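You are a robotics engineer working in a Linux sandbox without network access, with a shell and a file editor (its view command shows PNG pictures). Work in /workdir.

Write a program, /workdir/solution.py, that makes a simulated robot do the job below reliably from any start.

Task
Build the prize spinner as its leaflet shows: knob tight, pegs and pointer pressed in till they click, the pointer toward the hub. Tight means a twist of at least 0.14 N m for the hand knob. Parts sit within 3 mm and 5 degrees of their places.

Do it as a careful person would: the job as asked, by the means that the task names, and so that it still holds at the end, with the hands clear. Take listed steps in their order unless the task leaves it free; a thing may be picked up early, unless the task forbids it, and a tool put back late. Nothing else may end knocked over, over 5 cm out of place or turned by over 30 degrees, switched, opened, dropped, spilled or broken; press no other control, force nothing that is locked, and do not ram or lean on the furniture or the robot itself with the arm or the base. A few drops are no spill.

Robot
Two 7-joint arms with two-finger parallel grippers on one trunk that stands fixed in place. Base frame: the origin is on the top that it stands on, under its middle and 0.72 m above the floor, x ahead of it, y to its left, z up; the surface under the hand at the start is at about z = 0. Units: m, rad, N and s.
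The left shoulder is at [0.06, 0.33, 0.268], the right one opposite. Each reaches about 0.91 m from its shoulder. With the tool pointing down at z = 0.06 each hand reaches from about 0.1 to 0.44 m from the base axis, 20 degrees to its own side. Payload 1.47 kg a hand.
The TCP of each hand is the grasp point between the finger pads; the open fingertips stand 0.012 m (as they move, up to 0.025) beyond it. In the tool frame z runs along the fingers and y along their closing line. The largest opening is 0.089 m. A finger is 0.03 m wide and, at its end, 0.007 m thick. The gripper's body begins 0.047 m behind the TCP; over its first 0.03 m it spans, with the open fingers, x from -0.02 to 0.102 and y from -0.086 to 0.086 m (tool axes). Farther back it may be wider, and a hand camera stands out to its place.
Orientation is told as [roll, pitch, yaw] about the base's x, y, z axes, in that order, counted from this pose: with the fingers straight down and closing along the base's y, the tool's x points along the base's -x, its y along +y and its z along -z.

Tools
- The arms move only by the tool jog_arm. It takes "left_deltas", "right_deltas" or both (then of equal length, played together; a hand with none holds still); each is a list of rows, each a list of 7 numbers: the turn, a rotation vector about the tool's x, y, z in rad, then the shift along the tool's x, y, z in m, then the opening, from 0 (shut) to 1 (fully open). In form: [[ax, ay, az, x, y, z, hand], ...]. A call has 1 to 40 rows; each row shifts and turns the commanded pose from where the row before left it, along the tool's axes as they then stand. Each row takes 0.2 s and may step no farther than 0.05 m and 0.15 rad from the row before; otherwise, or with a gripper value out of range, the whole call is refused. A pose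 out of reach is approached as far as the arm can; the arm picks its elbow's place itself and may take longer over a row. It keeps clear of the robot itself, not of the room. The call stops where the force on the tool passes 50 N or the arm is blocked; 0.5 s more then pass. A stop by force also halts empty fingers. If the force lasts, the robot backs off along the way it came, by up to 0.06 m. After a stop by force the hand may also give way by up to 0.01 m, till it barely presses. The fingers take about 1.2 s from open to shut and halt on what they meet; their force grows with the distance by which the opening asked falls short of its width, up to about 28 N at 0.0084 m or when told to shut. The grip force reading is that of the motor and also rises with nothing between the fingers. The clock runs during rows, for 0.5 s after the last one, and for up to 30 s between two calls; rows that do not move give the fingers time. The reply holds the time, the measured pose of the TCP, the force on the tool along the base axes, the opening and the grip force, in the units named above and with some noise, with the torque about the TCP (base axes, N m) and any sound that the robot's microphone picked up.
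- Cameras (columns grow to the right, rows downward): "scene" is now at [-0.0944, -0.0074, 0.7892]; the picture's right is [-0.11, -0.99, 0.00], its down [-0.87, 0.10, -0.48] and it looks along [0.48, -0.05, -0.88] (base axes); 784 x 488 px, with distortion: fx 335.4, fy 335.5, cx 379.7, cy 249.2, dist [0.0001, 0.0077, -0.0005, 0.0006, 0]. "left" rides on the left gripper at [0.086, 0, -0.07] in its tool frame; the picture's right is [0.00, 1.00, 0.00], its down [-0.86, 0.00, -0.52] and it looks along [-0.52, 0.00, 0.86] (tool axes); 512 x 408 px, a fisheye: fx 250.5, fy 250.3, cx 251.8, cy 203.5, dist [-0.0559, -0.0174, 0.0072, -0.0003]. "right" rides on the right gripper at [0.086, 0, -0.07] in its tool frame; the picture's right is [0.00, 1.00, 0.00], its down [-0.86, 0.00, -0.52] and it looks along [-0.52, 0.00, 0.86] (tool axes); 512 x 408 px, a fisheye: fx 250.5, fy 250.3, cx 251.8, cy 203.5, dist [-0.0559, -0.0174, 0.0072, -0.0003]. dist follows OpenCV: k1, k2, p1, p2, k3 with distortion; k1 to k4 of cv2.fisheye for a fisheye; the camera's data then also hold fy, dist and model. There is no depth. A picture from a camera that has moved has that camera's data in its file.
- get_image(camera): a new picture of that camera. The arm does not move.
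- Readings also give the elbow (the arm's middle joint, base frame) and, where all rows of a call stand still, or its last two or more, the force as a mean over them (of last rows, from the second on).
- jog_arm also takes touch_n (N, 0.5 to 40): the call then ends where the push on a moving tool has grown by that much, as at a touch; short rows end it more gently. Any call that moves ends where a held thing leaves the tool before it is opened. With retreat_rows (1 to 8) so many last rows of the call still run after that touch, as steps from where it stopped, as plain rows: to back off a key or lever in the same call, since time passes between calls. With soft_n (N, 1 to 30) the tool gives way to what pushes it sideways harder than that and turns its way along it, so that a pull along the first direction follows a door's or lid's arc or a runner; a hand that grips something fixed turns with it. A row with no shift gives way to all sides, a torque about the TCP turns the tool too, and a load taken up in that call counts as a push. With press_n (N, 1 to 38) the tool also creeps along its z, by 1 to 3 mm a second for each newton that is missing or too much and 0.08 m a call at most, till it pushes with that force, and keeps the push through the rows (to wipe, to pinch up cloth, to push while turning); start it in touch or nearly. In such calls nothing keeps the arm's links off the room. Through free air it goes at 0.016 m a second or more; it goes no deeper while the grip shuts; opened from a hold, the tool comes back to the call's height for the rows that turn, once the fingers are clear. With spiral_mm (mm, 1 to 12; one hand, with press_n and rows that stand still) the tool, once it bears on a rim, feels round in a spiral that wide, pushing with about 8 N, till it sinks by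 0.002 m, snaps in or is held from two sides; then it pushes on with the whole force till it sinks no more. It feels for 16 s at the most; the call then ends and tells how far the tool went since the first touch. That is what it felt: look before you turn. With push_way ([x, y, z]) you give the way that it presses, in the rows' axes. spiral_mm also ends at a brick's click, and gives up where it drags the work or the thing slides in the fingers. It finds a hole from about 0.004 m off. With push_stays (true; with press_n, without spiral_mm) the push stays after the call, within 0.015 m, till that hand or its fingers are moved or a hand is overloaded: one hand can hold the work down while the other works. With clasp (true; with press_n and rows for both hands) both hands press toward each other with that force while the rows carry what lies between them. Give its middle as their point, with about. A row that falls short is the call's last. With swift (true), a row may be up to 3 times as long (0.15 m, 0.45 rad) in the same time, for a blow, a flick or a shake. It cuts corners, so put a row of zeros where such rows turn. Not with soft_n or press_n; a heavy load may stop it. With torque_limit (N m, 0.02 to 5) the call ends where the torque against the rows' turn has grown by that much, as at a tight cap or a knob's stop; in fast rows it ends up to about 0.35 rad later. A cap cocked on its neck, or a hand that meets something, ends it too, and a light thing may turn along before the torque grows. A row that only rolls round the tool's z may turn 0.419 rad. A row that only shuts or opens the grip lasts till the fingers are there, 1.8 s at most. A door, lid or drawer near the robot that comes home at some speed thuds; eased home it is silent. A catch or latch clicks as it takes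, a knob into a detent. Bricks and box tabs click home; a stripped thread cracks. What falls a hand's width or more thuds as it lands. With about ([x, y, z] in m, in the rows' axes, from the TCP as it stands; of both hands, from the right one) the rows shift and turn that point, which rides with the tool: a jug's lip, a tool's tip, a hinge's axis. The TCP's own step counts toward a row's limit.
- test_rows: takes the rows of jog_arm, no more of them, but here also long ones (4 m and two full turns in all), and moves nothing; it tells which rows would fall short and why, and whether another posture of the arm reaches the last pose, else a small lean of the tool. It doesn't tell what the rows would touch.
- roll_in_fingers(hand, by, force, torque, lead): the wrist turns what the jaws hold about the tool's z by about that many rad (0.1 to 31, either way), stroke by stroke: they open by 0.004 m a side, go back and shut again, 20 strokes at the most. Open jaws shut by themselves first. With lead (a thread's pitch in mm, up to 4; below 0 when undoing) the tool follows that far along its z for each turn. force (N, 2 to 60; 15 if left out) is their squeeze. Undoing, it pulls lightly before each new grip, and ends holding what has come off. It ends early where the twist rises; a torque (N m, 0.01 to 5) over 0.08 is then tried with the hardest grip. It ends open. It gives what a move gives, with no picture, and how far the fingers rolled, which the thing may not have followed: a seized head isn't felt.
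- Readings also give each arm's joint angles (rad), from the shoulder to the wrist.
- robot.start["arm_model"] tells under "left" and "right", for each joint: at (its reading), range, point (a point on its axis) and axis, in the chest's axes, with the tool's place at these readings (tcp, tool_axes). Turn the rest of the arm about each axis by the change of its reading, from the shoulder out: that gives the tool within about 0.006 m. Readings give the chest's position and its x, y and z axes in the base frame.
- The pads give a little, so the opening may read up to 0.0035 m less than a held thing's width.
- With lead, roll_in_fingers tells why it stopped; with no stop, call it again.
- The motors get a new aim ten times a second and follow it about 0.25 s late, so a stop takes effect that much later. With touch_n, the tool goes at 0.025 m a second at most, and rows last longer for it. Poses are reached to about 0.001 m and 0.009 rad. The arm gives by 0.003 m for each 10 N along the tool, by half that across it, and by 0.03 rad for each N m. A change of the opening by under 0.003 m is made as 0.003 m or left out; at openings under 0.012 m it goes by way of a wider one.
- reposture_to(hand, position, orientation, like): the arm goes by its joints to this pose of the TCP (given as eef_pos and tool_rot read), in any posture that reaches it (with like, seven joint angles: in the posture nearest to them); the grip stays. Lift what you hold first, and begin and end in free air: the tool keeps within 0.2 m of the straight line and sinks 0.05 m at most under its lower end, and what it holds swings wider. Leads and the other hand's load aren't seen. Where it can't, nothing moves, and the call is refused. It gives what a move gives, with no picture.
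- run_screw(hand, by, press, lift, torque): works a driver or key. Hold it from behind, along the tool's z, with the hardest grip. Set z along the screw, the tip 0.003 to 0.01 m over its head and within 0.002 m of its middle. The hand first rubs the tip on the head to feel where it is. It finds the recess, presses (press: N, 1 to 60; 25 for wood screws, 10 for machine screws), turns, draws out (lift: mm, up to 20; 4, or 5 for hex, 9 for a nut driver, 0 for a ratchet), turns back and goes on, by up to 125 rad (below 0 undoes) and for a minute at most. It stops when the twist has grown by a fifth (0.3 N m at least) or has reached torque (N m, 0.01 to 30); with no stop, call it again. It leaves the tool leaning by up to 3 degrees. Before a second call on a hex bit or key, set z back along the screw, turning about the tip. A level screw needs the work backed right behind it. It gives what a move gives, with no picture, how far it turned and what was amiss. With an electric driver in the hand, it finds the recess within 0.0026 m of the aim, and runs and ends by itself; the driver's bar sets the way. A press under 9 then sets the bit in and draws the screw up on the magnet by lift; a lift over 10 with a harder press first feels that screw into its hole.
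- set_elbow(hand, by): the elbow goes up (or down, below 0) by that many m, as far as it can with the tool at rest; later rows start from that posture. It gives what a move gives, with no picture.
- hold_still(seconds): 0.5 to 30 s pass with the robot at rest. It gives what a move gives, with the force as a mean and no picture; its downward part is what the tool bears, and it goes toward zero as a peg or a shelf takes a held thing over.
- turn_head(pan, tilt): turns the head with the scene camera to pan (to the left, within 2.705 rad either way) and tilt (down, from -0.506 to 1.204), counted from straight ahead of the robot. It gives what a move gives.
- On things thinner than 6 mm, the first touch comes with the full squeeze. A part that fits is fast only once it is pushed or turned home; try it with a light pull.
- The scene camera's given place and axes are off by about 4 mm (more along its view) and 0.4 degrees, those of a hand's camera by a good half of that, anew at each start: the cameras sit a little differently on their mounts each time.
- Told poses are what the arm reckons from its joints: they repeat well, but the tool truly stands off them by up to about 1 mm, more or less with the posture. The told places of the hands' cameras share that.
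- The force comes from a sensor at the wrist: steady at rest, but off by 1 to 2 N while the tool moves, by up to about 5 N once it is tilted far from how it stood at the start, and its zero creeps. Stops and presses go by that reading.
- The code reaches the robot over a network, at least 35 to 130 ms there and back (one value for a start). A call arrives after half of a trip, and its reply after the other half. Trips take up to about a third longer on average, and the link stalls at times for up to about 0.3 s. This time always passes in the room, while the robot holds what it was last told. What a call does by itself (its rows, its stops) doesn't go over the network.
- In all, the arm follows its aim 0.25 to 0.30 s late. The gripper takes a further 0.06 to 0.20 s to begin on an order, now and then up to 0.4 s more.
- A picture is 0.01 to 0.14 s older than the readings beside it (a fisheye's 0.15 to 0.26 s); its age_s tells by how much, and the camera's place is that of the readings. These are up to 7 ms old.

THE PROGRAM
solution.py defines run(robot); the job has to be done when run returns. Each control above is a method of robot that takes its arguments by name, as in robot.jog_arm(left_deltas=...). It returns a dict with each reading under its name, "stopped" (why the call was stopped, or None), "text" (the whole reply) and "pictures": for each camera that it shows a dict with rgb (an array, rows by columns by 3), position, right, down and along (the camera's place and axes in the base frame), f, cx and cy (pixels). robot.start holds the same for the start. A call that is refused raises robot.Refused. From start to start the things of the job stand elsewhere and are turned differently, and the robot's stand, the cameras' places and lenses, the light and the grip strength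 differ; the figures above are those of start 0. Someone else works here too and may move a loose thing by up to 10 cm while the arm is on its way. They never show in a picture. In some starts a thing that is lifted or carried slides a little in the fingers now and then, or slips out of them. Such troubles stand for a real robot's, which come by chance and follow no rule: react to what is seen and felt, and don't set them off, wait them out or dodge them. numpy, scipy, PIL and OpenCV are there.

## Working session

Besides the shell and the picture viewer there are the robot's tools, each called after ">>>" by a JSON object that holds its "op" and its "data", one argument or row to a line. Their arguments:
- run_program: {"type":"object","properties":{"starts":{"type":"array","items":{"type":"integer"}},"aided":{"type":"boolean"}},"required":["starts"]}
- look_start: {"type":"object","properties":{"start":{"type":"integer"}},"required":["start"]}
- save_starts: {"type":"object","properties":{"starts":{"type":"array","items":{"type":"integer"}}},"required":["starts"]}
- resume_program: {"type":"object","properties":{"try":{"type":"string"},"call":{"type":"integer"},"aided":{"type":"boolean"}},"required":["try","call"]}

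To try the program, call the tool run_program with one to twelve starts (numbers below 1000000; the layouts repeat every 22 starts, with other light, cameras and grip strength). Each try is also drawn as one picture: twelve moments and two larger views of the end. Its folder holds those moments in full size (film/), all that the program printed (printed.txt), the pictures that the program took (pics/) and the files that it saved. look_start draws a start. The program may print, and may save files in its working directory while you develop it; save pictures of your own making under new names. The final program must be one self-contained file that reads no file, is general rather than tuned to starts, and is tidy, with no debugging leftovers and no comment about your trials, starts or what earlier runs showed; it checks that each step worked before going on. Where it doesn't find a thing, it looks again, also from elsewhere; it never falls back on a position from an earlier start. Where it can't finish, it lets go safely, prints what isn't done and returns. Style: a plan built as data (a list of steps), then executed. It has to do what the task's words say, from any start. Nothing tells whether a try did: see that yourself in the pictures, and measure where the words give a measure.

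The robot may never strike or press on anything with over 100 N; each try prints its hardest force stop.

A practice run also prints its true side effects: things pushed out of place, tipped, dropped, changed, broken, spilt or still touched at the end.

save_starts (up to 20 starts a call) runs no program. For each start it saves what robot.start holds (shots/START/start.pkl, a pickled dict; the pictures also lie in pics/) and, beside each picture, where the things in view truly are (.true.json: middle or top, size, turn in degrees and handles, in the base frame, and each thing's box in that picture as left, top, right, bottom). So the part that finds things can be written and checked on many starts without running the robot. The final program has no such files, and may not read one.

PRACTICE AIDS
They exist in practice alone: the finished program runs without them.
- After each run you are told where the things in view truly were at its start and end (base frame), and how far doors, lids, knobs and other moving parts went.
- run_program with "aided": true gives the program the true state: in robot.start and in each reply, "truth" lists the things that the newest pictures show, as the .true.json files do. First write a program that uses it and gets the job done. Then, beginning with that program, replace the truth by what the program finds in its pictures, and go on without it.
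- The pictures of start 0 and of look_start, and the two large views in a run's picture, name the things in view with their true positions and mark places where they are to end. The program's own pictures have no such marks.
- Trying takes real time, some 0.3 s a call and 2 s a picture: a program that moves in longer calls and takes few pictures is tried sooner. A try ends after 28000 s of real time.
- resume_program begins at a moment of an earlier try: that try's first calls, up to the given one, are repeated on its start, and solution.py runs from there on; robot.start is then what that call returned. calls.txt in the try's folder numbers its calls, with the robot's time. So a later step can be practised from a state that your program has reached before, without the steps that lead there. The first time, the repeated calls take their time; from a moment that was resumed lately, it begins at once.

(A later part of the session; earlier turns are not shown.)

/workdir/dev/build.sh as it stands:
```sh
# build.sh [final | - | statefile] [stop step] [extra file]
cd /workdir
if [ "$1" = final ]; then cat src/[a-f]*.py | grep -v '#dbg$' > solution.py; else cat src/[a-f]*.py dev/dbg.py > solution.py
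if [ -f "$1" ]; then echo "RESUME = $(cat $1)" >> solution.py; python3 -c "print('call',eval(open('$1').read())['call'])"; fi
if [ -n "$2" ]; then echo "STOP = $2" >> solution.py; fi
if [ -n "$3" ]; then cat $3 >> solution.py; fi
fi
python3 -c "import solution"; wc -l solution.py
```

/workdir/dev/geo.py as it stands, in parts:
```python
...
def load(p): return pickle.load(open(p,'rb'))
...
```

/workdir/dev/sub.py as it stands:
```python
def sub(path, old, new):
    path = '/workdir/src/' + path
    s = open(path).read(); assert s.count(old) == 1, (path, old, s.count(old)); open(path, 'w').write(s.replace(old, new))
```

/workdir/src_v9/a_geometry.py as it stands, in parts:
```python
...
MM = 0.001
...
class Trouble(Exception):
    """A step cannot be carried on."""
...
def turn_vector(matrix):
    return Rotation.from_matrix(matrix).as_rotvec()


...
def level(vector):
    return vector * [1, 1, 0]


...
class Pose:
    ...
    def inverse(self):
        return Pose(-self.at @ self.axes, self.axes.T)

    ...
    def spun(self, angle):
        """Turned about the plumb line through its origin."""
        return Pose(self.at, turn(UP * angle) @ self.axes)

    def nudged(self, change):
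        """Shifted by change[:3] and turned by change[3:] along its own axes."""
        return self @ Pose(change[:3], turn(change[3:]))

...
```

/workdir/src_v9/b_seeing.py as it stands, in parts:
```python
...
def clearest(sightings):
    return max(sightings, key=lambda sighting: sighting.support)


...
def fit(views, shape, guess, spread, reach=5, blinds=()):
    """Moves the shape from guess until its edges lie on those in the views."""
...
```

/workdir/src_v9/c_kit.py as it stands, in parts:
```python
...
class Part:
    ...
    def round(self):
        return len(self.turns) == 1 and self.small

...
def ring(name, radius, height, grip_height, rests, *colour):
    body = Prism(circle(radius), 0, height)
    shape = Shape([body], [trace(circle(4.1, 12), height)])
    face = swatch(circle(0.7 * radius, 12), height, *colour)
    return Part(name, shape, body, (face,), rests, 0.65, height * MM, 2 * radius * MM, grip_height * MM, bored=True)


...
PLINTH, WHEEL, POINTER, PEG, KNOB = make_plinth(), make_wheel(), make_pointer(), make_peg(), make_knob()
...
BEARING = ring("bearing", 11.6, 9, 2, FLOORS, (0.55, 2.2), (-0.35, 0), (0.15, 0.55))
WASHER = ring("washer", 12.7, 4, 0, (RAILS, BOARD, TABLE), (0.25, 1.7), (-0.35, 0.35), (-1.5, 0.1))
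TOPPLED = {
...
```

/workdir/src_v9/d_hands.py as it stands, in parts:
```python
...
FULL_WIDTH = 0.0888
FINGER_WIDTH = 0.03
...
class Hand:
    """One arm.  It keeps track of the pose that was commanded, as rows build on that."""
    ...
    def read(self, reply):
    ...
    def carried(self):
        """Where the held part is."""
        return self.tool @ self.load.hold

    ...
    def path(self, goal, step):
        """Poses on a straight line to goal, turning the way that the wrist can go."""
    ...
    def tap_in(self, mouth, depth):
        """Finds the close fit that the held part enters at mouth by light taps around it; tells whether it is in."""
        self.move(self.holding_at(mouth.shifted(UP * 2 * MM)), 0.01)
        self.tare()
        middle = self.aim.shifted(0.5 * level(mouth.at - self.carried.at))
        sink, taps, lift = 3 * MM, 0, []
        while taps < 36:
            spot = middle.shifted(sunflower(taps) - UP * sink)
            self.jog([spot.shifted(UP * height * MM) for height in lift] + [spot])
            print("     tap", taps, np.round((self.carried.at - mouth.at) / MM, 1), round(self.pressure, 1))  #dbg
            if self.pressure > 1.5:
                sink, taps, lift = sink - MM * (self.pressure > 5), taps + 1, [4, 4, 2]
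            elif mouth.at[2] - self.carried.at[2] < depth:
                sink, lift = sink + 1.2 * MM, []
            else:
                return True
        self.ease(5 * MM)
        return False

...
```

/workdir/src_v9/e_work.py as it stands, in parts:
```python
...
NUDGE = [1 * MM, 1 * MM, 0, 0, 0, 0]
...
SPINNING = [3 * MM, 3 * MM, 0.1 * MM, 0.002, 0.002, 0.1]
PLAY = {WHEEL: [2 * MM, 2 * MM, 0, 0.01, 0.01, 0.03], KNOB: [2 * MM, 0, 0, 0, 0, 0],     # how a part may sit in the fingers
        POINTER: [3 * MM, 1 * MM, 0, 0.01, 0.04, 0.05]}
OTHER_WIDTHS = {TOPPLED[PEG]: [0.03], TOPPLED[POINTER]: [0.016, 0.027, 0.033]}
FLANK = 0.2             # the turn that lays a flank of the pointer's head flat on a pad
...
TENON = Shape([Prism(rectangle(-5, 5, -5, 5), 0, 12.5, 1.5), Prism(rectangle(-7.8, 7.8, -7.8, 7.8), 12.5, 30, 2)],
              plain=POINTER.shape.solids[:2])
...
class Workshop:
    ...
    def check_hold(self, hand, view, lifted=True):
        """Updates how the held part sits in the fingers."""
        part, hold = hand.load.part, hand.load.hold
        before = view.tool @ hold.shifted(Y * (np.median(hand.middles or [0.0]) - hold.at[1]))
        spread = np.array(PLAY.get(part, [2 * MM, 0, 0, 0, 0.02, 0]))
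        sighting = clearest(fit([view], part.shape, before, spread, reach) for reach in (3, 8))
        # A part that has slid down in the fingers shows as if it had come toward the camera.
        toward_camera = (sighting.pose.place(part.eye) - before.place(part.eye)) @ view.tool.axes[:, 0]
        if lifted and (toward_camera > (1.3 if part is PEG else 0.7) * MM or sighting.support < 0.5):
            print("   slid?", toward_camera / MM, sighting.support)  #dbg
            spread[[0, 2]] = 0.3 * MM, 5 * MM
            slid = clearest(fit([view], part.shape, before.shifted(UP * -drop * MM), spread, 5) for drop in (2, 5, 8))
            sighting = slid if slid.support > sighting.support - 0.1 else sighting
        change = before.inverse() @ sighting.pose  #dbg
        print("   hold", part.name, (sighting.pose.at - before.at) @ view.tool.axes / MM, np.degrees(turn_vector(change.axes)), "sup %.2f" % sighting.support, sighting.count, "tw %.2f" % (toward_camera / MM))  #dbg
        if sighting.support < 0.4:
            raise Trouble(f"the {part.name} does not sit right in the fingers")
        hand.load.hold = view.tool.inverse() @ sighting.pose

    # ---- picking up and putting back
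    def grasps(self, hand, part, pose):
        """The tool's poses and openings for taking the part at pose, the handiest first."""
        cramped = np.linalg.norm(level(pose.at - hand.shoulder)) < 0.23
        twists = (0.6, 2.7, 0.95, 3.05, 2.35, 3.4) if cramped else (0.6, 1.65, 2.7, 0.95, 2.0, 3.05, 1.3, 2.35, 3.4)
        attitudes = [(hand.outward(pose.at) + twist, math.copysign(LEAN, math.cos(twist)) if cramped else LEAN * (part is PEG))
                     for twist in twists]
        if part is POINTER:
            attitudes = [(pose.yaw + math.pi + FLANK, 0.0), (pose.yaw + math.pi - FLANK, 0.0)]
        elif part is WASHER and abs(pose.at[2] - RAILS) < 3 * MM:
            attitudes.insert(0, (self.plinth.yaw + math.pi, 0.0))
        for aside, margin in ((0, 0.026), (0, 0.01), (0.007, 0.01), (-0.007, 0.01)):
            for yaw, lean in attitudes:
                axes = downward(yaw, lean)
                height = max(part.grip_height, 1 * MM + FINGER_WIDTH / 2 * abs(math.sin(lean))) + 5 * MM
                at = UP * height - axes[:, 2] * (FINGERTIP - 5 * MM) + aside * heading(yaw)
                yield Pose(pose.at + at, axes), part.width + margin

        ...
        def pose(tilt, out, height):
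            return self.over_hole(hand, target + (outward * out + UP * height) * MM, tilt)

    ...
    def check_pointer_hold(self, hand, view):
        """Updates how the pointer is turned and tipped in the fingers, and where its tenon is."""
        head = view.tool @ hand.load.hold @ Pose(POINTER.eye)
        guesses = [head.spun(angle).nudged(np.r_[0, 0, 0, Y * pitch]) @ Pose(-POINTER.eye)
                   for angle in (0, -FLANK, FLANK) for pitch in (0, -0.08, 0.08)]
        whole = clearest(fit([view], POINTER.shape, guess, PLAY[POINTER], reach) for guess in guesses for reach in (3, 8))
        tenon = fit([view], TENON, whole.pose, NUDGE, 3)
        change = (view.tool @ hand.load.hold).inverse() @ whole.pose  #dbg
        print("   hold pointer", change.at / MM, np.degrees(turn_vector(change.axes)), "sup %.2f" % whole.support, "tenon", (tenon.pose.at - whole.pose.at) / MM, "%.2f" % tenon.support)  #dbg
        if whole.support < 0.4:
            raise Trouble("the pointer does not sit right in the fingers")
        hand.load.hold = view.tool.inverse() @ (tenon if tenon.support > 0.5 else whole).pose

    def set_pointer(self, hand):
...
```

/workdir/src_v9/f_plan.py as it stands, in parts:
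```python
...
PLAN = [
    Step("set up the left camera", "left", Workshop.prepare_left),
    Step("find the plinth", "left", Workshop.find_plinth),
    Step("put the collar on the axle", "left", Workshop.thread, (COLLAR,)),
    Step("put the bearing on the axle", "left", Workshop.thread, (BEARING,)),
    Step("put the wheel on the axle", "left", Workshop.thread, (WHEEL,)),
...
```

```bash
cd /workdir; cat dev/sub.py; python3 - <<'E'
exec(open('/workdir/dev/sub.py').read())
sub('e_work.py','''        """Updates how the pointer is turned and tipped in the fingers, and where its tenon is."""
        head = view.tool @ hand.load.hold @ Pose(POINTER.eye)
        guesses = [head.spun(angle).nudged(np.r_[0, 0, 0, Y * pitch]) @ Pose(-POINTER.eye)
                   for angle in (0, -FLANK, FLANK) for pitch in (0, -0.08, 0.08)]
        whole = clearest(fit([view], POINTER.shape, guess, PLAY[POINTER], reach) for guess in guesses for reach in (3, 8))
        tenon = fit([view], TENON, whole.pose, NUDGE, 3)
        change = (view.tool @ hand.load.hold).inverse() @ whole.pose  #dbg
        print("   hold pointer", change.at / MM, np.degrees(turn_vector(change.axes)), "sup %.2f" % whole.support, "tenon", (tenon.pose.at - whole.pose.at) / MM, "%.2f" % tenon.support)  #dbg
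        if whole.support < 0.4:
            raise Trouble("the pointer does not sit right in the fingers")
        hand.load.hold = view.tool.inverse() @ (tenon if tenon.support > 0.5 else whole).pose
''','''        """Updates where the held pointer's tenon is.  The pointer counts as tipped only if it clearly looks so."""
        def find_tenon(pitches, spread, reaches):
            guesses = [head.spun(angle).nudged(np.r_[0, 0, 0, Y * pitch]) @ Pose(-POINTER.eye)
                       for angle in (0, -FLANK, FLANK) for pitch in pitches]
            whole = clearest(fit([view], POINTER.shape, guess, spread, reach) for guess in guesses for reach in reaches)
            return fit([view], TENON, whole.pose, NUDGE, 3)

        head = view.tool @ hand.load.hold @ Pose(POINTER.eye)
        upright = find_tenon([0], [1 * MM, 1 * MM, 0, 0.005, 0, 0.05], [3])
        tipped = find_tenon([0, -0.08, 0.08], [3 * MM, 1 * MM, 0, 0.01, 0.04, 0.05], [3, 8])
        tenon = tipped if tipped.support > upright.support + 0.1 else upright
        change = (view.tool @ hand.load.hold).inverse() @ tenon.pose  #dbg
        print("   hold pointer", change.at / MM, np.degrees(turn_vector(change.axes)), "sup %.2f %.2f" % (upright.support, tipped.support))  #dbg
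        if tenon.support < 0.4:
            raise Trouble("the pointer does not sit right in the fingers")
        hand.load.hold = view.tool.inverse() @ tenon.pose
''')
sub('e_work.py','''PLAY = {WHEEL: [2 * MM, 2 * MM, 0, 0.01, 0.01, 0.03], KNOB: [2 * MM, 0, 0, 0, 0, 0],     # how a part may sit in the fingers
        POINTER: [3 * MM, 1 * MM, 0, 0.01, 0.04, 0.05]}
''','''PLAY = {WHEEL: [2 * MM, 2 * MM, 0, 0.01, 0.01, 0.03], KNOB: [2 * MM, 0, 0, 0, 0, 0]}    # how a part may sit in the fingers
''')
sub('c_kit.py','WASHER = ring("washer", 12.7, 4, 0, ','WASHER = ring("washer", 12.7, 4, -0.3, ')
sub('e_work.py','height = max(part.grip_height, 1 * MM + FINGER_WIDTH / 2 * abs(math.sin(lean))) + 5 * MM',
 'height = max(part.grip_height, min(part.grip_height, MM) + FINGER_WIDTH / 2 * abs(math.sin(lean))) + 5 * MM')
sub('d_hands.py','''            if self.pressure > 1.5:
                sink, taps, lift = sink - MM * (self.pressure > 5), taps + 1, [4, 4, 2]
            elif mouth.at[2] - self.carried.at[2] < depth:
                sink, lift = sink + 1.2 * MM, []
            else:
                return True
''','''            if mouth.at[2] - self.carried.at[2] >= depth:
                return True
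            if self.pressure > 1.5:
                sink, taps, lift = sink - MM * (self.pressure > 5), taps + 1, [4, 4, 2]
            else:
                sink, lift = sink + 1.2 * MM, []
''')
E
for d in runs/06[23]_*; do echo "## $d"; awk '/^== screw the knob/{f=1} /^== press in peg 1 /{f=0} f' $d/printed.txt | grep -E "hold knob|slid|knob touch|knob:|tight:" | cut -c1-130; done
```

```text
def sub(path, old, new):
    path = '/workdir/src/' + path
    s = open(path).read(); assert s.count(old) == 1, (path, old, s.count(old)); open(path, 'w').write(s.replace(old, new))
## runs/062_start200
   hold knob [ 0.8484  0.     -0.0003] [0. 0. 0.] sup 0.75 42 tw 0.85
   hold knob [ 0.1356  0.     -0.    ] [0. 0. 0.] sup 0.88 42 tw 0.14
  knob touch [-0.344  -0.2964 61.4046] [ 0.  -0.3  0.6]
## runs/062_start201
   hold knob [ 0.9461 -0.      0.0002] [0. 0. 0.] sup 0.66 41 tw 0.95
   hold knob [-0.0085  0.     -0.    ] [0. 0. 0.] sup 0.78 41 tw -0.01
  knob touch [ 0.0507 -0.4167 61.3151] [-0.4  0.1  0.3]
## runs/062_start202
   hold knob [ 0.2622 -0.     -0.0004] [0. 0. 0.] sup 0.66 42 tw 0.26
   hold knob [ 0.2843 -0.     -0.0004] [0. 0. 0.] sup 0.71 42 tw 0.28
  knob touch [-0.0528 -0.0237 61.1883] [-0.3 -0.4  0.6]
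## runs/062_start203
   hold knob [ 1.041   0.     -0.0089] [0. 0. 0.] sup 0.65 42 tw 1.04
   hold knob [ 0.0111  0.     -0.0001] [0. 0. 0.] sup 0.69 42 tw 0.01
  knob touch [ 0.0354 -0.2591 61.7113] [ 0.3 -0.5  0.6]
## runs/062_start204
   hold knob [ 1.3649 -0.     -0.0022] [0. 0. 0.] sup 0.70 42 tw 1.36
   hold knob [-0.1285  0.      0.0002] [0. 0. 0.] sup 0.83 42 tw -0.13
  knob touch [-0.5797  0.1203 61.175 ] [-0.2  0.1  0.4]
## runs/062_start205
   hold knob [ 1.3197 -0.     -0.0004] [0. 0. 0.] sup 0.71 42 tw 1.32
   hold knob [-0.1947  0.      0.0001] [0. 0. 0.] sup 0.81 42 tw -0.19
  knob touch [-0.8194 -0.1954 61.0608] [-0.4 -0.3 -0.1]
## runs/062_start206
   hold knob [ 0.2873  0.     -0.0009] [0. 0. 0.] sup 0.76 41 tw 0.29
   hold knob [ 0.4062  0.     -0.0012] [0. 0. 0.] sup 0.67 41 tw 0.41
  knob touch [ 0.1521 -0.3061 61.0452] [-0.5 -0.1  0.5]
## runs/062_start207
   hold knob [ 1.0535 -0.     -0.0021] [0. 0. 0.] sup 0.68 42 tw 1.05
   hold knob [-0.3516  0.      0.0007] [0. 0. 0.] sup 0.79 42 tw -0.35
  knob touch [-0.3888  0.2025 63.1578] [ 0.  -0.3  0. ]
## runs/062_start208
   hold knob [0.9471 0.     0.0003] [0. 0. 0.] sup 0.70 42 tw 0.95
   hold knob [0.2102 0.     0.0001] [0. 0. 0.] sup 0.74 42 tw 0.21
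  knob touch [-0.271  -0.4873 61.1001] [-0.2 -0.2 -0.4]
## runs/062_start209
   hold knob [ 2.3985 -0.      0.0022] [0. 0. 0.] sup 0.69 41 tw 2.40
   hold knob [-0.0314  0.     -0.    ] [0. 0. 0.] sup 0.79 41 tw -0.03
  knob touch [-0.1954  0.3789 61.367 ] [-0.5  0.  -0.4]
## runs/062_start210
   hold knob [ 1.7458 -0.     -0.0039] [0. 0. 0.] sup 0.67 42 tw 1.75
   hold knob [ 0.1385 -0.     -0.0003] [0. 0. 0.] sup 0.69 42 tw 0.14
  knob touch [-0.6881 -0.0336 61.1032] [-0.1 -0.1  0.7]
## runs/062_start211
   hold knob [1.082  0.     0.0047] [0. 0. 0.] sup 0.74 42 tw 1.08
   hold knob [0.1503 0.     0.0007] [0. 0. 0.] sup 0.83 42 tw 0.15
  knob touch [-0.2104 -0.9528 61.1455] [ 0.6  0.8 -2.2]
## runs/063_start212
   hold knob [-0.0978 -0.      0.0002] [0. 0. 0.] sup 0.74 42 tw -0.10
   hold knob [-0.2183 -0.      0.0005] [0. 0. 0.] sup 0.88 42 tw -0.22
  knob touch [-0.7336 -0.127  61.174 ] [0.1 0.4 0.9]
## runs/063_start213
   hold knob [0.2243 0.     0.0004] [0. 0. 0.] sup 0.34 41 tw 0.22
screw the knob tight: the knob does not sit right in the fingers
   slid? 1.4704840596230764 0.5208786129951477
   hold knob [-0.1702  0.0079  2.3263] [0. 0. 0.] sup 0.58 38 tw 1.47
  knob touch [ 0.2606 -0.0031 60.9222] [0.  0.1 1. ]
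screw the knob tight: the knob has not caught the thread
   hold knob [ 0.9947 -0.      0.0033] [0. 0. 0.] sup 0.54 41 tw 0.99
   slid? 1.4872886264522776 0.688812792301178
   hold knob [0.1387 0.0015 1.6108] [0. 0. 0.] sup 0.60 39 tw 1.49
  knob touch [-0.0473 -0.0562 59.0647] [-0.3 -0.1  0.9]
screw the knob tight: the knob has not caught the thread
   hold knob [1.2703 0.     0.0049] [0. 0. 0.] sup 0.64 41 tw 1.27
   hold knob [-0.2595 -0.     -0.001 ] [0. 0. 0.] sup 0.69 41 tw -0.26
  knob touch [ 0.1593 -0.1803 61.2478] [-0.9  0.   0.3]
## runs/063_start214
   hold knob [-0.1819  0.      0.0005] [0. 0. 0.] sup 0.70 42 tw -0.18
   slid? 0.954586808439956 0.738095223903656
   hold knob [ 0.1378 -0.0014  0.9518] [0. 0. 0.] sup 0.77 42 tw 0.95
  knob touch [-0.3838  0.1605 61.6072] [-0.3  0.   0.9]
screw the knob tight: the knob has not caught the thread
   hold knob [ 0.8559 -0.     -0.003 ] [0. 0. 0.] sup 0.75 42 tw 0.86
   slid? 1.5799781512933961 0.6904761791229248
   hold knob [0.061  0.0008 2.2877] [0. 0. 0.] sup 0.86 42 tw 1.58
  knob touch [ 0.6314  0.2603 61.733 ] [-0.1  0.8  0. ]
## runs/063_start215
   hold knob [1.3364 0.     0.0035] [0. 0. 0.] sup 0.72 42 tw 1.34
   hold knob [-0.0978 -0.     -0.0003] [0. 0. 0.] sup 0.79 42 tw -0.10
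  knob touch [-0.22   -0.4495 61.3585] [ 0.5  0.8 -2.6]
## runs/063_start216
   hold knob [ 1.1107 -0.     -0.0022] [0. 0. 0.] sup 0.73 41 tw 1.11
   hold knob [-0.1298  0.      0.0003] [0. 0. 0.] sup 0.78 41 tw -0.13
  knob touch [ 0.0294  0.0783 61.1826] [0.  0.4 0.5]
## runs/063_start217
   hold knob [-0.4442 -0.      0.0004] [0. 0. 0.] sup 0.76 42 tw -0.44
   hold knob [-0.3954 -0.      0.0003] [0. 0. 0.] sup 0.79 42 tw -0.40
  knob touch [-0.8148 -0.2499 59.8337] [ 0.5  1.1 -2.8]
## runs/063_start218
   hold knob [ 0.1832  0.     -0.0002] [0. 0. 0.] sup 0.74 42 tw 0.18
   hold knob [-0.1942 -0.      0.0003] [0. 0. 0.] sup 0.88 42 tw -0.19
  knob touch [-0.1338 -0.6605 60.7043] [-1.1 -0.4  0.3]
## runs/063_start219
   hold knob [ 0.6653  0.     -0.0002] [0. 0. 0.] sup 0.67 41 tw 0.67
   hold knob [-0.3107 -0.      0.0001] [0. 0. 0.] sup 0.63 41 tw -0.31
  knob touch [-0.2463 -0.3405 61.3195] [ 0.3  0.5 -0.3]
## runs/063_start220
   hold knob [ 0.4707 -0.     -0.0011] [0. 0. 0.] sup 0.62 42 tw 0.47
   hold knob [ 0.239  -0.     -0.0006] [0. 0. 0.] sup 0.71 42 tw 0.24
  knob touch [-0.4066  0.1867 61.3149] [ 0.1 -0.1  0.4]
## runs/063_start221
   hold knob [0.7091 0.     0.0003] [0. 0. 0.] sup 0.61 42 tw 0.71
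   hold knob [0.0332 0.     0.    ] [0. 0. 0.] sup 0.71 42 tw 0.03
  knob touch [ 0.0361 -0.0916 61.6289] [0.1 0.  0.9]
## runs/063_start222
   hold knob [-0.3196  0.      0.0008] [0. 0. 0.] sup 0.43 42 tw -0.32
   slid? 0.738770215874688 0.8571428656578064
   hold knob [0.0387 0.0003 0.6874] [0. 0. 0.] sup 0.88 42 tw 0.74
  knob touch [-0.6826 -0.5294 60.7568] [ 0.7  1.  -4.7]
## runs/063_start223
   hold knob [ 0.267   0.     -0.0005] [0. 0. 0.] sup 0.72 42 tw 0.27
   hold knob [ 0.284   0.     -0.0005] [0. 0. 0.] sup 0.81 42 tw 0.28
  knob touch [-0.1832 -0.5086 61.0578] [-0.3 -0.1  0.3]
```

```bash
cd /workdir; for d in runs/063_start21[345]; do echo "## $d"; awk '/^== screw the knob/{f=1} /^== press in peg 1 /{f=0} f' $d/printed.txt | grep -vE "found|grasp|foot|survey|twist" | cut -c1-150; done
```

```text
## runs/063_start213
== screw the knob tight (call 166, look 36, t 232)
  gripped 0.032 [-0.0512  0.1892  0.1   ]
   centred by 0.23169829229080507
   hold knob [0.2243 0.     0.0004] [0. 0. 0.] sup 0.34 41 tw 0.22
screw the knob tight: the knob does not sit right in the fingers
   follow [275.6186 -86.8575  60.4096] yaw 7.20 tilt 0.02 sup 0.93 232
   plinth yaw -1.87
   slid? 1.4704840596230764 0.5208786129951477
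   hold knob [-0.1702  0.0079  2.3263] [0. 0. 0.] sup 0.58 38 tw 1.47
   follow [276.0126 -86.6493  60.433 ] yaw 7.13 tilt 0.07 sup 0.91 170
  knob touch [ 0.2606 -0.0031 60.9222] [0.  0.1 1. ]
  knob start [ 0.5761  0.183  60.9227] [-2.4 -1.8  5.5] [-0.08  0.    0.01]
     tug 0.0 0.6
     tug 0.8 0.1
     tug 2.6 -0.1
   resync right [-1.4726 -1.6418 -2.8231] [ 0.0073  0.0029 -0.0014]
   put back [ 0.7003  0.8371 -0.6749] stopped in row 6 (right hand): the force on the tool changed by as much as was asked; the commanded pose now lie
screw the knob tight: the knob has not caught the thread
   follow [275.7703 -87.9491  60.4193] yaw 7.24 tilt 0.03 sup 0.94 232
   plinth yaw -1.63
  gripped 0.032 [ 0.3907  0.3638 -0.1   ]
   centred by 0.055934858761541584
   hold knob [ 0.9947 -0.      0.0033] [0. 0. 0.] sup 0.54 41 tw 0.99
   slid? 1.4872886264522776 0.688812792301178
   hold knob [0.1387 0.0015 1.6108] [0. 0. 0.] sup 0.60 39 tw 1.49
   follow [275.5792 -87.4986  60.4797] yaw 7.20 tilt 0.08 sup 0.91 171
  knob touch [-0.0473 -0.0562 59.0647] [-0.3 -0.1  0.9]
  knob start [-0.45    0.2967 58.7662] [-0.8 -0.6  3.7] [-0.05 -0.03  0.01]
     tug 0.0 0.7
     tug 1.4 0.2
     tug 3.1 -0.1
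   put back [-0.0718  0.3359 -2.4313] None
screw the knob tight: the knob has not caught the thread
   follow [275.2104 -87.4574  60.4166] yaw 7.22 tilt 0.01 sup 0.94 232
   plinth yaw -1.68
  gripped 0.0317 [0.3512 0.2392 0.4   ]
   centred by -0.11537681913598163
   hold knob [1.2703 0.     0.0049] [0. 0. 0.] sup 0.64 41 tw 1.27
   hold knob [-0.2595 -0.     -0.001 ] [0. 0. 0.] sup 0.69 41 tw -0.26
   follow [275.6781 -87.6761  60.3751] yaw 7.20 tilt 0.06 sup 0.91 173
  knob touch [ 0.1593 -0.1803 61.2478] [-0.9  0.   0.3]
  knob start [-0.2845  0.1281 61.0478] [-0.9 -0.8  3.2] [-0.03 -0.1   0.03]
     tug 0.1 0.6
     tug 0.1 -2.3
   ~ 265 roll_in_fingers ['fingers rolled: 16.93', 'strokes: 6']
  rolled [ 0.6219  0.5761 89.5463] None [-0.5  0.   0.2] 5.854942475985586
   ~ 269 roll_in_fingers ['fingers rolled: 16.93', 'strokes: 6']
  rolled [ 0.0219  0.2761 87.0463] None [-0.5  0.1  0.3] 5.851176731125029
   follow [275.3272 -87.8311  60.4822] yaw 7.04 tilt 0.05 sup 0.92 193
  seated knob [-0.0589  0.3655 -0.1802] 0.7804877758026123
## runs/063_start214
== screw the knob tight (call 167, look 38, t 236)
  gripped 0.0321 [ 0.3053  0.2213 -0.2   ]
   centred by 0.2139470155851364
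   hold knob [-0.1819  0.      0.0005] [0. 0. 0.] sup 0.70 42 tw -0.18
   slid? 0.954586808439956 0.738095223903656
   hold knob [ 0.1378 -0.0014  0.9518] [0. 0. 0.] sup 0.77 42 tw 0.95
   follow [275.902  -73.7306  59.9573] yaw -1.37 tilt 0.02 sup 0.96 187
  knob touch [-0.3838  0.1605 61.6072] [-0.3  0.   0.9]
  knob start [-0.0459  0.2126 61.6065] [-1.1  0.3  3.5] [-0.06 -0.05 -0.01]
     tug 0.0 0.6
     tug 1.0 -0.5
     tug 2.8 -0.1
   resync right [-0.1    -1.     -1.9983] [0.    0.001 0.003]
   put back [-0.4972  0.671   0.2063] stopped in row 6 (right hand): the force on the tool changed by as much as was asked; the commanded pose now lie
screw the knob tight: the knob has not caught the thread
   follow [274.9953 -74.5193  59.8828] yaw -1.30 tilt 0.03 sup 0.97 232
   plinth yaw -1.27
  gripped 0.0315 [ 0.5198 -0.2818  0.7   ]
   centred by 0.6241192118165984
   hold knob [ 0.8559 -0.     -0.003 ] [0. 0. 0.] sup 0.75 42 tw 0.86
   slid? 1.5799781512933961 0.6904761791229248
   hold knob [0.061  0.0008 2.2877] [0. 0. 0.] sup 0.86 42 tw 1.58
   follow [275.0451 -74.2966  59.9523] yaw -1.31 tilt 0.03 sup 0.95 185
  knob touch [ 0.6314  0.2603 61.733 ] [-0.1  0.8  0. ]
  knob start [ 0.2905  0.3094 61.333 ] [-0.7 -0.5  3.1] [-0.08  0.02  0.02]
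     tug 0.0 0.9
     tug 0.0 -2.1
   ~ 230 roll_in_fingers ['fingers rolled: 16.93', 'strokes: 6']
  rolled [ 0.2549  0.2966 89.8049] None [0.1 0.3 0.3] 5.846636472256623
   ~ 234 roll_in_fingers ['fingers rolled: 16.93', 'strokes: 6']
  rolled [ 0.6549  0.0966 87.2049] None [0.1 0.2 0.3] 5.86489459071108
   follow [274.6889 -75.5139  59.9567] yaw -2.01 tilt 0.08 sup 0.93 178
  seated knob [ 0.0306  0.2625 -0.1337] 0.8292682766914368
## runs/063_start215
== screw the knob tight (call 139, look 33, t 190)
  gripped 0.0319 [-0.1093 -0.3765  0.    ]
   centred by 0.3185083880850037
   hold knob [1.3364 0.     0.0035] [0. 0. 0.] sup 0.72 42 tw 1.34
   hold knob [-0.0978 -0.     -0.0003] [0. 0. 0.] sup 0.79 42 tw -0.10
   follow [287.1941 -78.8264  60.5194] yaw -0.41 tilt 0.07 sup 0.95 184
  knob touch [-0.22   -0.4495 61.3585] [ 0.5  0.8 -2.6]
  knob start [-0.8499 -0.3703 61.2599] [-0.9 -1.1  3.1] [-0.04 -0.01  0.03]
     tug 0.0 0.4
     tug 0.0 -2.7
   ~ 167 roll_in_fingers ['fingers rolled: 16.93', 'strokes: 6']
  rolled [-0.5941  0.4264 89.5351] None [-0.1  0.1 -0.1] 5.857600314971004
   ~ 171 roll_in_fingers ['fingers rolled: 16.93', 'strokes: 6']
  rolled [-0.3941  0.5264 87.0351] None [-0.2  0.2  0.1] 5.859796421183136
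   follow [287.0026 -79.6533  60.5186] yaw -0.88 tilt 0.02 sup 0.95 182
  seated knob [-0.2066 -0.0256  0.1378] 0.8780487775802612
```

```bash
cd /workdir; python3 - <<'E'
exec(open('/workdir/dev/sub.py').read())
sub('e_work.py','''        if sighting.support < 0.4:
            raise Trouble(f"the {part.name} does not sit right in the fingers")
        hand.load.hold = view.tool.inverse() @ sighting.pose
''','''        if sighting.support > 0.4:
            hand.load.hold = view.tool.inverse() @ sighting.pose
        elif lifted:
            raise Trouble(f"the {part.name} does not sit right in the fingers")
''')
E
grep -H -B1 "slipped out" runs/0[3-6]*/printed.txt | cut -c1-260 | grep -v "^--" | head -80; cat dev/e_slip.py
```

```text
runs/038_start0/printed.txt-   ~ 69 jog_arm ['heard: thud', 'stopped in row 5 (left hand): the held thing left the tool; the commanded pose is now the measured one']
runs/038_start0/printed.txt:put the wheel on the axle: the wheel slipped out of the fingers
runs/038_start0/printed.txt-   ~ 350 jog_arm ['heard: thud', 'stopped in row 4 (right hand): the held thing left the tool; the commanded pose is now the measured one']
runs/038_start0/printed.txt:press in peg 5: the peg slipped out of the fingers
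runs/038_start2/printed.txt-   ~ 374 jog_arm ['stopped in row 7 (right hand): the held thing left the tool; the commanded pose is now the measured one']
runs/038_start2/printed.txt:press in peg 5: the peg slipped out of the fingers
runs/039_start6/printed.txt-   ~ 222 jog_arm ['heard: thud', 'stopped in row 7 (right hand): the held thing left the tool; the commanded pose is now the measured one']
runs/039_start6/printed.txt:press in peg 2: the peg slipped out of the fingers
runs/046_start13/printed.txt-   ~ 309 jog_arm ['heard: thud', 'stopped in row 5 (right hand): the held thing left the tool; the commanded pose is now the measured one']
runs/046_start13/printed.txt:press in peg 4: the peg slipped out of the fingers
runs/046_start18/printed.txt-   ~ 74 jog_arm ['stopped in row 5 (left hand): the held thing left the tool; the commanded pose is now the measured one']
runs/046_start18/printed.txt:put the wheel on the axle: the wheel slipped out of the fingers
runs/046_start19/printed.txt-   ~ 119 jog_arm ['stopped in row 1 (right hand): the held thing left the tool; the commanded pose is now the measured one']
runs/046_start19/printed.txt:put the washer on the axle: the washer slipped out of the fingers
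runs/050_start21/printed.txt-   ~ 376 jog_arm ['heard: thud', 'stopped in row 8 (right hand): the held thing left the tool; the commanded pose is now the measured one']
runs/050_start21/printed.txt:press in peg 5: the peg slipped out of the fingers
runs/050_start21/printed.txt-   ~ 523 jog_arm ['heard: thud', 'stopped in row 6 (right hand): the held thing left the tool; the commanded pose is now the measured one']
runs/050_start21/printed.txt:press in peg 8: the peg slipped out of the fingers
runs/050_start22/printed.txt-   ~ 52 jog_arm ['heard: thud', 'stopped in row 3 (left hand): the held thing left the tool; the commanded pose is now the measured one']
runs/050_start22/printed.txt:put the bearing on the axle: the bearing slipped out of the fingers
runs/052_start28/printed.txt-   ~ 412 jog_arm ['heard: thud', 'stopped in row 9 (right hand): the held thing left the tool; the commanded pose is now the measured one']
runs/052_start28/printed.txt:press in peg 7: the peg slipped out of the fingers
runs/052_start28/printed.txt-   ~ 519 jog_arm ['heard: thud', 'stopped in row 11 (right hand): the held thing left the tool; the commanded pose is now the measured one']
runs/052_start28/printed.txt:press in peg 8: the peg slipped out of the fingers
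runs/052_start28/printed.txt-   ~ 670 jog_arm ['heard: thud', 'stopped in row 4 (right hand): the held thing left the tool; the commanded pose is now the measured one']
runs/052_start28/printed.txt:press in peg 8: the peg slipped out of the fingers
runs/058_start0/printed.txt-DROP collar 8 11 [([256, 26, 19], 0)]
runs/058_start0/printed.txt:put the collar on the axle: the collar slipped out of the fingers
runs/058_start0/printed.txt-DROP bearing 5 9 [([255, 98, 17], 0)]
runs/058_start0/printed.txt:put the bearing on the axle: the bearing slipped out of the fingers
runs/058_start0/printed.txt-DROP washer 6 9 [([319, -229, 14], 0)]
runs/058_start0/printed.txt:put the washer on the axle: the washer slipped out of the fingers
runs/058_start0/printed.txt-DROP knob 6 12 [([353, -204, 23], 180)]
runs/058_start0/printed.txt:screw the knob tight: the knob slipped out of the fingers
runs/058_start0/printed.txt-   ~ 554 jog_arm ['stopped in row 5 (right hand): the held thing left the tool; the commanded pose is now the measured one']
runs/058_start0/printed.txt:screw the knob tight: the knob slipped out of the fingers
runs/058_start0/printed.txt-DROP peg 8 12 [([344, -216, 18], 90)]
runs/058_start0/printed.txt:press in peg 1: the peg slipped out of the fingers
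runs/058_start0/printed.txt-DROP peg 10 11 []
runs/058_start0/printed.txt:press in peg 1: the peg slipped out of the fingers
runs/058_start0/printed.txt-DROP pointer 1 4 [([371, -188, 37], 54)]
runs/058_start0/printed.txt:press in the pointer: the pointer slipped out of the fingers
runs/058_start0/printed.txt-   ~ 1160 jog_arm ['stopped in row 5 (right hand): the held thing left the tool; the commanded pose is now the measured one']
runs/058_start0/printed.txt:press in the pointer: the toppled pointer slipped out of the fingers
runs/058_start1/printed.txt-DROP collar 4 21 [([275, 237, 19], 0)]
runs/058_start1/printed.txt:put the collar on the axle: the collar slipped out of the fingers
runs/058_start1/printed.txt-DROP bearing 0 9 [([233, 232, 17], 0)]
runs/058_start1/printed.txt:put the bearing on the axle: the bearing slipped out of the fingers
runs/058_start1/printed.txt-DROP washer 3 9 [([344, -360, 14], 0)]
runs/058_start1/printed.txt:put the washer on the axle: the washer slipped out of the fingers
runs/058_start1/printed.txt-DROP knob 3 12 [([309, -253, 23], 180)]
runs/058_start1/printed.txt:screw the knob tight: the knob slipped out of the fingers
runs/058_start2/printed.txt-DROP collar 3 11 [([259, 263, 19], 0)]
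runs/058_start2/printed.txt:put the collar on the axle: the collar slipped out of the fingers
runs/058_start2/printed.txt-   ~ 67 jog_arm ['stopped in row 5 (left hand): the held thing left the tool; the commanded pose is now the measured one']
runs/058_start2/printed.txt:put the bearing on the axle: the bearing slipped out of the fingers
runs/058_start3/printed.txt-DROP collar 1 11 [([233, 316, 19], 0)]
runs/058_start3/printed.txt:put the collar on the axle: the collar slipped out of the fingers
runs/058_start3/printed.txt-DROP bearing 0 9 [([231, 240, 17], 0)]
runs/058_start3/printed.txt:put the bearing on the axle: the bearing slipped out of the fingers
runs/058_start3/printed.txt-DROP washer 4 9 [([332, -290, 14], 0)]
runs/058_start3/printed.txt:put the washer on the axle: the washer slipped out of the fingers
runs/058_start3/printed.txt-DROP knob 5 12 [([234, -184, 23], 3)]
runs/058_start3/printed.txt:screw the knob tight: the knob slipped out of the fingers
runs/058_start3/printed.txt-DROP peg 6 11 [([333, -245, 18], 90)]
runs/058_start3/printed.txt:press in peg 1: the peg slipped out of the fingers
runs/058_start3/printed.txt-DROP peg 4 6 [([297, -179, 27], 180), ([333, -245, 18], 90)]
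runs/058_start3/printed.txt:press in peg 1: the peg slipped out of the fingers
runs/062_start203/printed.txt-   ~ 439 jog_arm ['heard: thud', 'stopped in row 6 (right hand): the held thing left the tool; the commanded pose is now the measured one']
runs/062_start203/printed.txt:press in peg 6: the peg slipped out of the fingers
runs/062_start208/printed.txt-   ~ 34 jog_arm ['stopped in row 9 (left hand): the held thing left the tool; the commanded pose is now the measured one']
runs/062_start208/printed.txt:put the collar on the axle: the collar slipped out of the fingers
runs/062_start208/printed.txt-   ~ 268 jog_arm ['heard: thud', 'stopped in row 7 (right hand): the held thing left the tool; the commanded pose is now the measured one']
runs/062_start208/printed.txt:press in peg 2: the peg slipped out of the fingers
runs/063_start214/printed.txt-   ~ 89 jog_arm ['stopped in row 4 (left hand): the held thing left the tool; the commanded pose is now the measured one']
runs/063_start214/printed.txt:put the wheel on the axle: the wheel slipped out of the fingers
runs/063_start216/printed.txt-   ~ 295 jog_arm ['heard: thud', 'stopped in row 5 (right hand): the held thing left the tool; the commanded pose is now the measured one']
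runs/063_start216/printed.txt:press in peg 3: the peg slipped out of the fingers
runs/063_start218/printed.txt-   ~ 56 jog_arm ['stopped in row 5 (left hand): the held thing left the tool; the commanded pose is now the measured one']
runs/063_start218/printed.txt:put the bearing on the axle: the bearing slipped out of the fingers

import random
_move = Hand.move
def _slipping_move(hand, goal, step=0.04):
    part = hand.load and hand.load.part
    if part and DROPS.get(part.name) and np.linalg.norm(level(goal.at - hand.aim.at)) > 0.05:
        DROPS[part.name] -= 1
        poses = hand.path(goal, 0.04); k = random.randint(0, len(poses) - 1)
        rows, before = [], hand.aim
        for i, pose in enumerate(poses):
            s = before.inverse() @ pose; before = pose
            rows.append([*map(float, np.r_[turn_vector(s.axes), s.at]), 0.0 if i < k - 2 else (part.width + 0.006) / FULL_WIDTH])
        hand.opening = part.width + 0.006; hand.load = None
        hand.read(hand.robot.jog_arm(**{hand.side + "_deltas": rows[:40]})); hand.aim = hand.tool
        hand.lost_at = poses[min(k + 1, len(poses) - 1)].at
        time.sleep(1.5)
        tr = hand.robot.r.get_image(camera='scene').get('truth', []); hand.robot.calls += 1
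        print("DROP", part.name, k, len(poses), [(np.round(np.array(t['centre']) * 1000).astype(int).tolist(), t['tilt']) for t in tr if part.name == t['name'].split()[-1] and (part is not PEG or t['tilt'] > 5)])
        raise Trouble(f"the {part.name} slipped out of the fingers")
    return _move(hand, goal, step)
Hand.move = _slipping_move
_run0 = _run
def _run(robot):
    random.seed(int(robot.start['right_eef_pos'][0] * 1e4) + SEED)
    _run0(robot)
SEED = 0
```

```bash
cd /workdir; for f in $(grep -l "wheel slipped" runs/*/printed.txt); do echo "## $f"; grep -B7 -A12 "wheel slipped" $f | grep -E "found wheel|left the tool|slipped|follow|gripped|hold wheel" | cut -c1-170; grep -m1 "follow" $f | cut -c1-100; done
```

```text
## runs/038_start0/printed.txt
  gripped 0.0331 [-0.1264 -0.1503  0.5486]
   hold wheel [ 0.2684 -0.0211  0.0007] [-0.0185 -0.0012  2.3388] sup 0.94 181
   ~ 69 jog_arm ['heard: thud', 'stopped in row 5 (left hand): the held thing left the tool; the commanded pose is now the measured one']
put the wheel on the axle: the wheel slipped out of the fingers
   follow [279.708  -83.773   35.4089] yaw -0.17 tilt 0.21 sup 0.95 162
  gripped 0.0331 [ 0.3819 -0.045   0.644 ]
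   follow [279.6262 -83.5405  35.4682] yaw -0.23 tilt 0.10 sup 0.96 130
## runs/046_start18/printed.txt
    found wheel [(391.7, 276.9, 12.9, 0.96)]
  gripped 0.0356 [-0.1321 -0.2438  0.3975]
   hold wheel [ 0.114  -0.0182  0.0001] [-0.1166  0.0189  0.0763] sup 0.90 213 tw 0.10
   ~ 74 jog_arm ['stopped in row 5 (left hand): the held thing left the tool; the commanded pose is now the measured one']
put the wheel on the axle: the wheel slipped out of the fingers
   follow [275.8927 -78.3784  35.0894] yaw 1.17 tilt 0.15 sup 0.96 162
    found wheel [(393.3, 276.3, 12.2, 0.98)]
    found wheel [(393.0, 276.8, 12.6, 0.97)]
    found wheel [(392.5, 277.3, 12.7, 0.96)]
  gripped 0.0356 [ 0.0023 -0.3809  0.0148]
   hold wheel [-0.1929 -0.0195  0.0004] [-0.0404 -0.0204  0.0649] sup 0.95 211 tw -0.20
   follow [275.6474 -77.8042  36.0838] yaw 1.05 tilt 0.04 sup 0.97 83
   hold wheel [-0.0355 -0.0013  0.0001] [-0.003  -0.0295  0.0518] sup 0.91 211 tw -0.04
   follow [275.9174 -78.2201  35.8459] yaw 1.18 tilt 0.06 sup 0.97 134
## runs/063_start214/printed.txt
    found wheel [(406.1, 276.5, 11.2, 0.96)]
  gripped 0.0333 [ 0.1281 -0.1328  0.8396]
   hold wheel [-0.0717 -0.1626 -0.0003] [ 0.0313 -0.0729  4.1015] sup 0.93 182 tw -0.06
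   ~ 89 jog_arm ['stopped in row 4 (left hand): the held thing left the tool; the commanded pose is now the measured one']
put the wheel on the axle: the wheel slipped out of the fingers
   follow [276.0737 -73.9318  33.9402] yaw -1.18 tilt 0.01 sup 0.93 162
    found wheel [(406.2, 277.6, 10.5, 0.96)]
    found wheel [(406.3, 277.5, 11.0, 0.99)]
    found wheel [(405.7, 277.6, 11.2, 0.97)]
  gripped 0.036 [-0.5489  0.0068  0.3134]
   hold wheel [ 0.1055 -0.1061 -0.    ] [ 0.0411  0.0359 -0.017 ] sup 0.91 221 tw 0.11
   follow [274.1133 -72.414   35.9471] yaw -1.12 tilt 0.02 sup 0.89 68
   hold wheel [ 0.0032 -0.0991  0.    ] [-0.015   0.0239  0.0068] sup 0.92 221 tw -0.00
   follow [275.7339 -73.9377  34.2688] yaw -1.17 tilt 0.13 sup 0.95 125
## runs/063_start220/printed.txt
    found wheel [(403.9, 268.7, 12.5, 0.98)]
  gripped 0.0355 [ 0.3015 -0.377   0.6909]
   hold wheel [ 0.1206 -0.0765  0.0005] [-0.0396  0.1853  0.0396] sup 0.91 211 tw 0.11
   ~ 87 jog_arm ['heard: thud', 'stopped in row 9 (left hand): the held thing left the tool; the commanded pose is now the measured one']
put the wheel on the axle: the wheel slipped out of the fingers
   follow [278.1955 -82.6797  35.1213] yaw -0.51 tilt 0.15 sup 0.92 162
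    found wheel [(319.5, 115.7, 12.1, 0.97)]
    found wheel [(319.2, 115.1, 12.2, 0.99)]
    found wheel [(319.4, 115.3, 12.5, 0.95)]
  gripped 0.0355 [ 0.1675 -0.1319  0.133 ]
   hold wheel [-0.0875 -0.0377  0.    ] [0.0248 0.2786 0.0776] sup 0.93 210 tw -0.13
   follow [279.1918 -83.0047  35.1297] yaw -0.50 tilt 0.02 sup 0.97 34
   hold wheel [-0.0367  0.0371  0.0001] [0.0106 0.0135 0.0702] sup 0.93 210 tw -0.04
   follow [278.5041 -82.6883  35.7677] yaw -0.53 tilt 0.18 sup 0.98 124
```

```bash
cd /workdir; cat > dev/e_wdrop.py <<'E'

import random
_move = Hand.move
TODO = [1]
def _slipping_move(hand, goal, step=0.04):
    part = hand.load and hand.load.part
    if part is WHEEL and TODO and np.linalg.norm(level(goal.at - hand.aim.at)) > 0.05:
        poses = hand.path(goal, 0.04)
        if WHICH[0] == 0 or goal.at[1] < 0:
            TODO.clear()
            k = len(poses) - 1 - random.randint(0, 2) if WHICH[0] == 0 else random.randint(0, len(poses) - 1)
            rows, before = [], hand.aim
            for i, pose in enumerate(poses):
                s = before.inverse() @ pose; before = pose
                rows.append([*map(float, np.r_[turn_vector(s.axes), s.at]), 0.0 if i < k - 1 else (part.width + 0.006) / FULL_WIDTH])
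            hand.opening = part.width + 0.006; hand.load = None
            hand.read(hand.robot.jog_arm(**{hand.side + "_deltas": rows[:40]})); hand.aim = hand.tool
            hand.lost_at = poses[min(k + 1, len(poses) - 1)].at
            time.sleep(1.5)
            tr = hand.robot.r.get_image(camera='scene').get('truth', []); hand.robot.calls += 1
            print("DROP", WHICH, k, len(poses), [(t['name'].split()[-1], np.round(np.array(t['centre']) * 1000).astype(int).tolist(), t['tilt']) for t in tr if t['name'].split()[-1] in ('wheel', 'plinth', 'bearing')])
            raise Trouble(f"the {part.name} slipped out of the fingers")
    return _move(hand, goal, step)
Hand.move = _slipping_move
_run0 = _run
WHICH = [0]
def _run(robot):
    random.seed(int(robot.start['right_eef_pos'][0] * 1e4) + SEED)
    WHICH[0] = random.randint(0, 1)
    PLAN[4].attempts = ATT
    _run0(robot)
SEED = 0
ATT = 2
E
sh dev/build.sh - 5 dev/e_wdrop.py
```

```text
1995 solution.py
```

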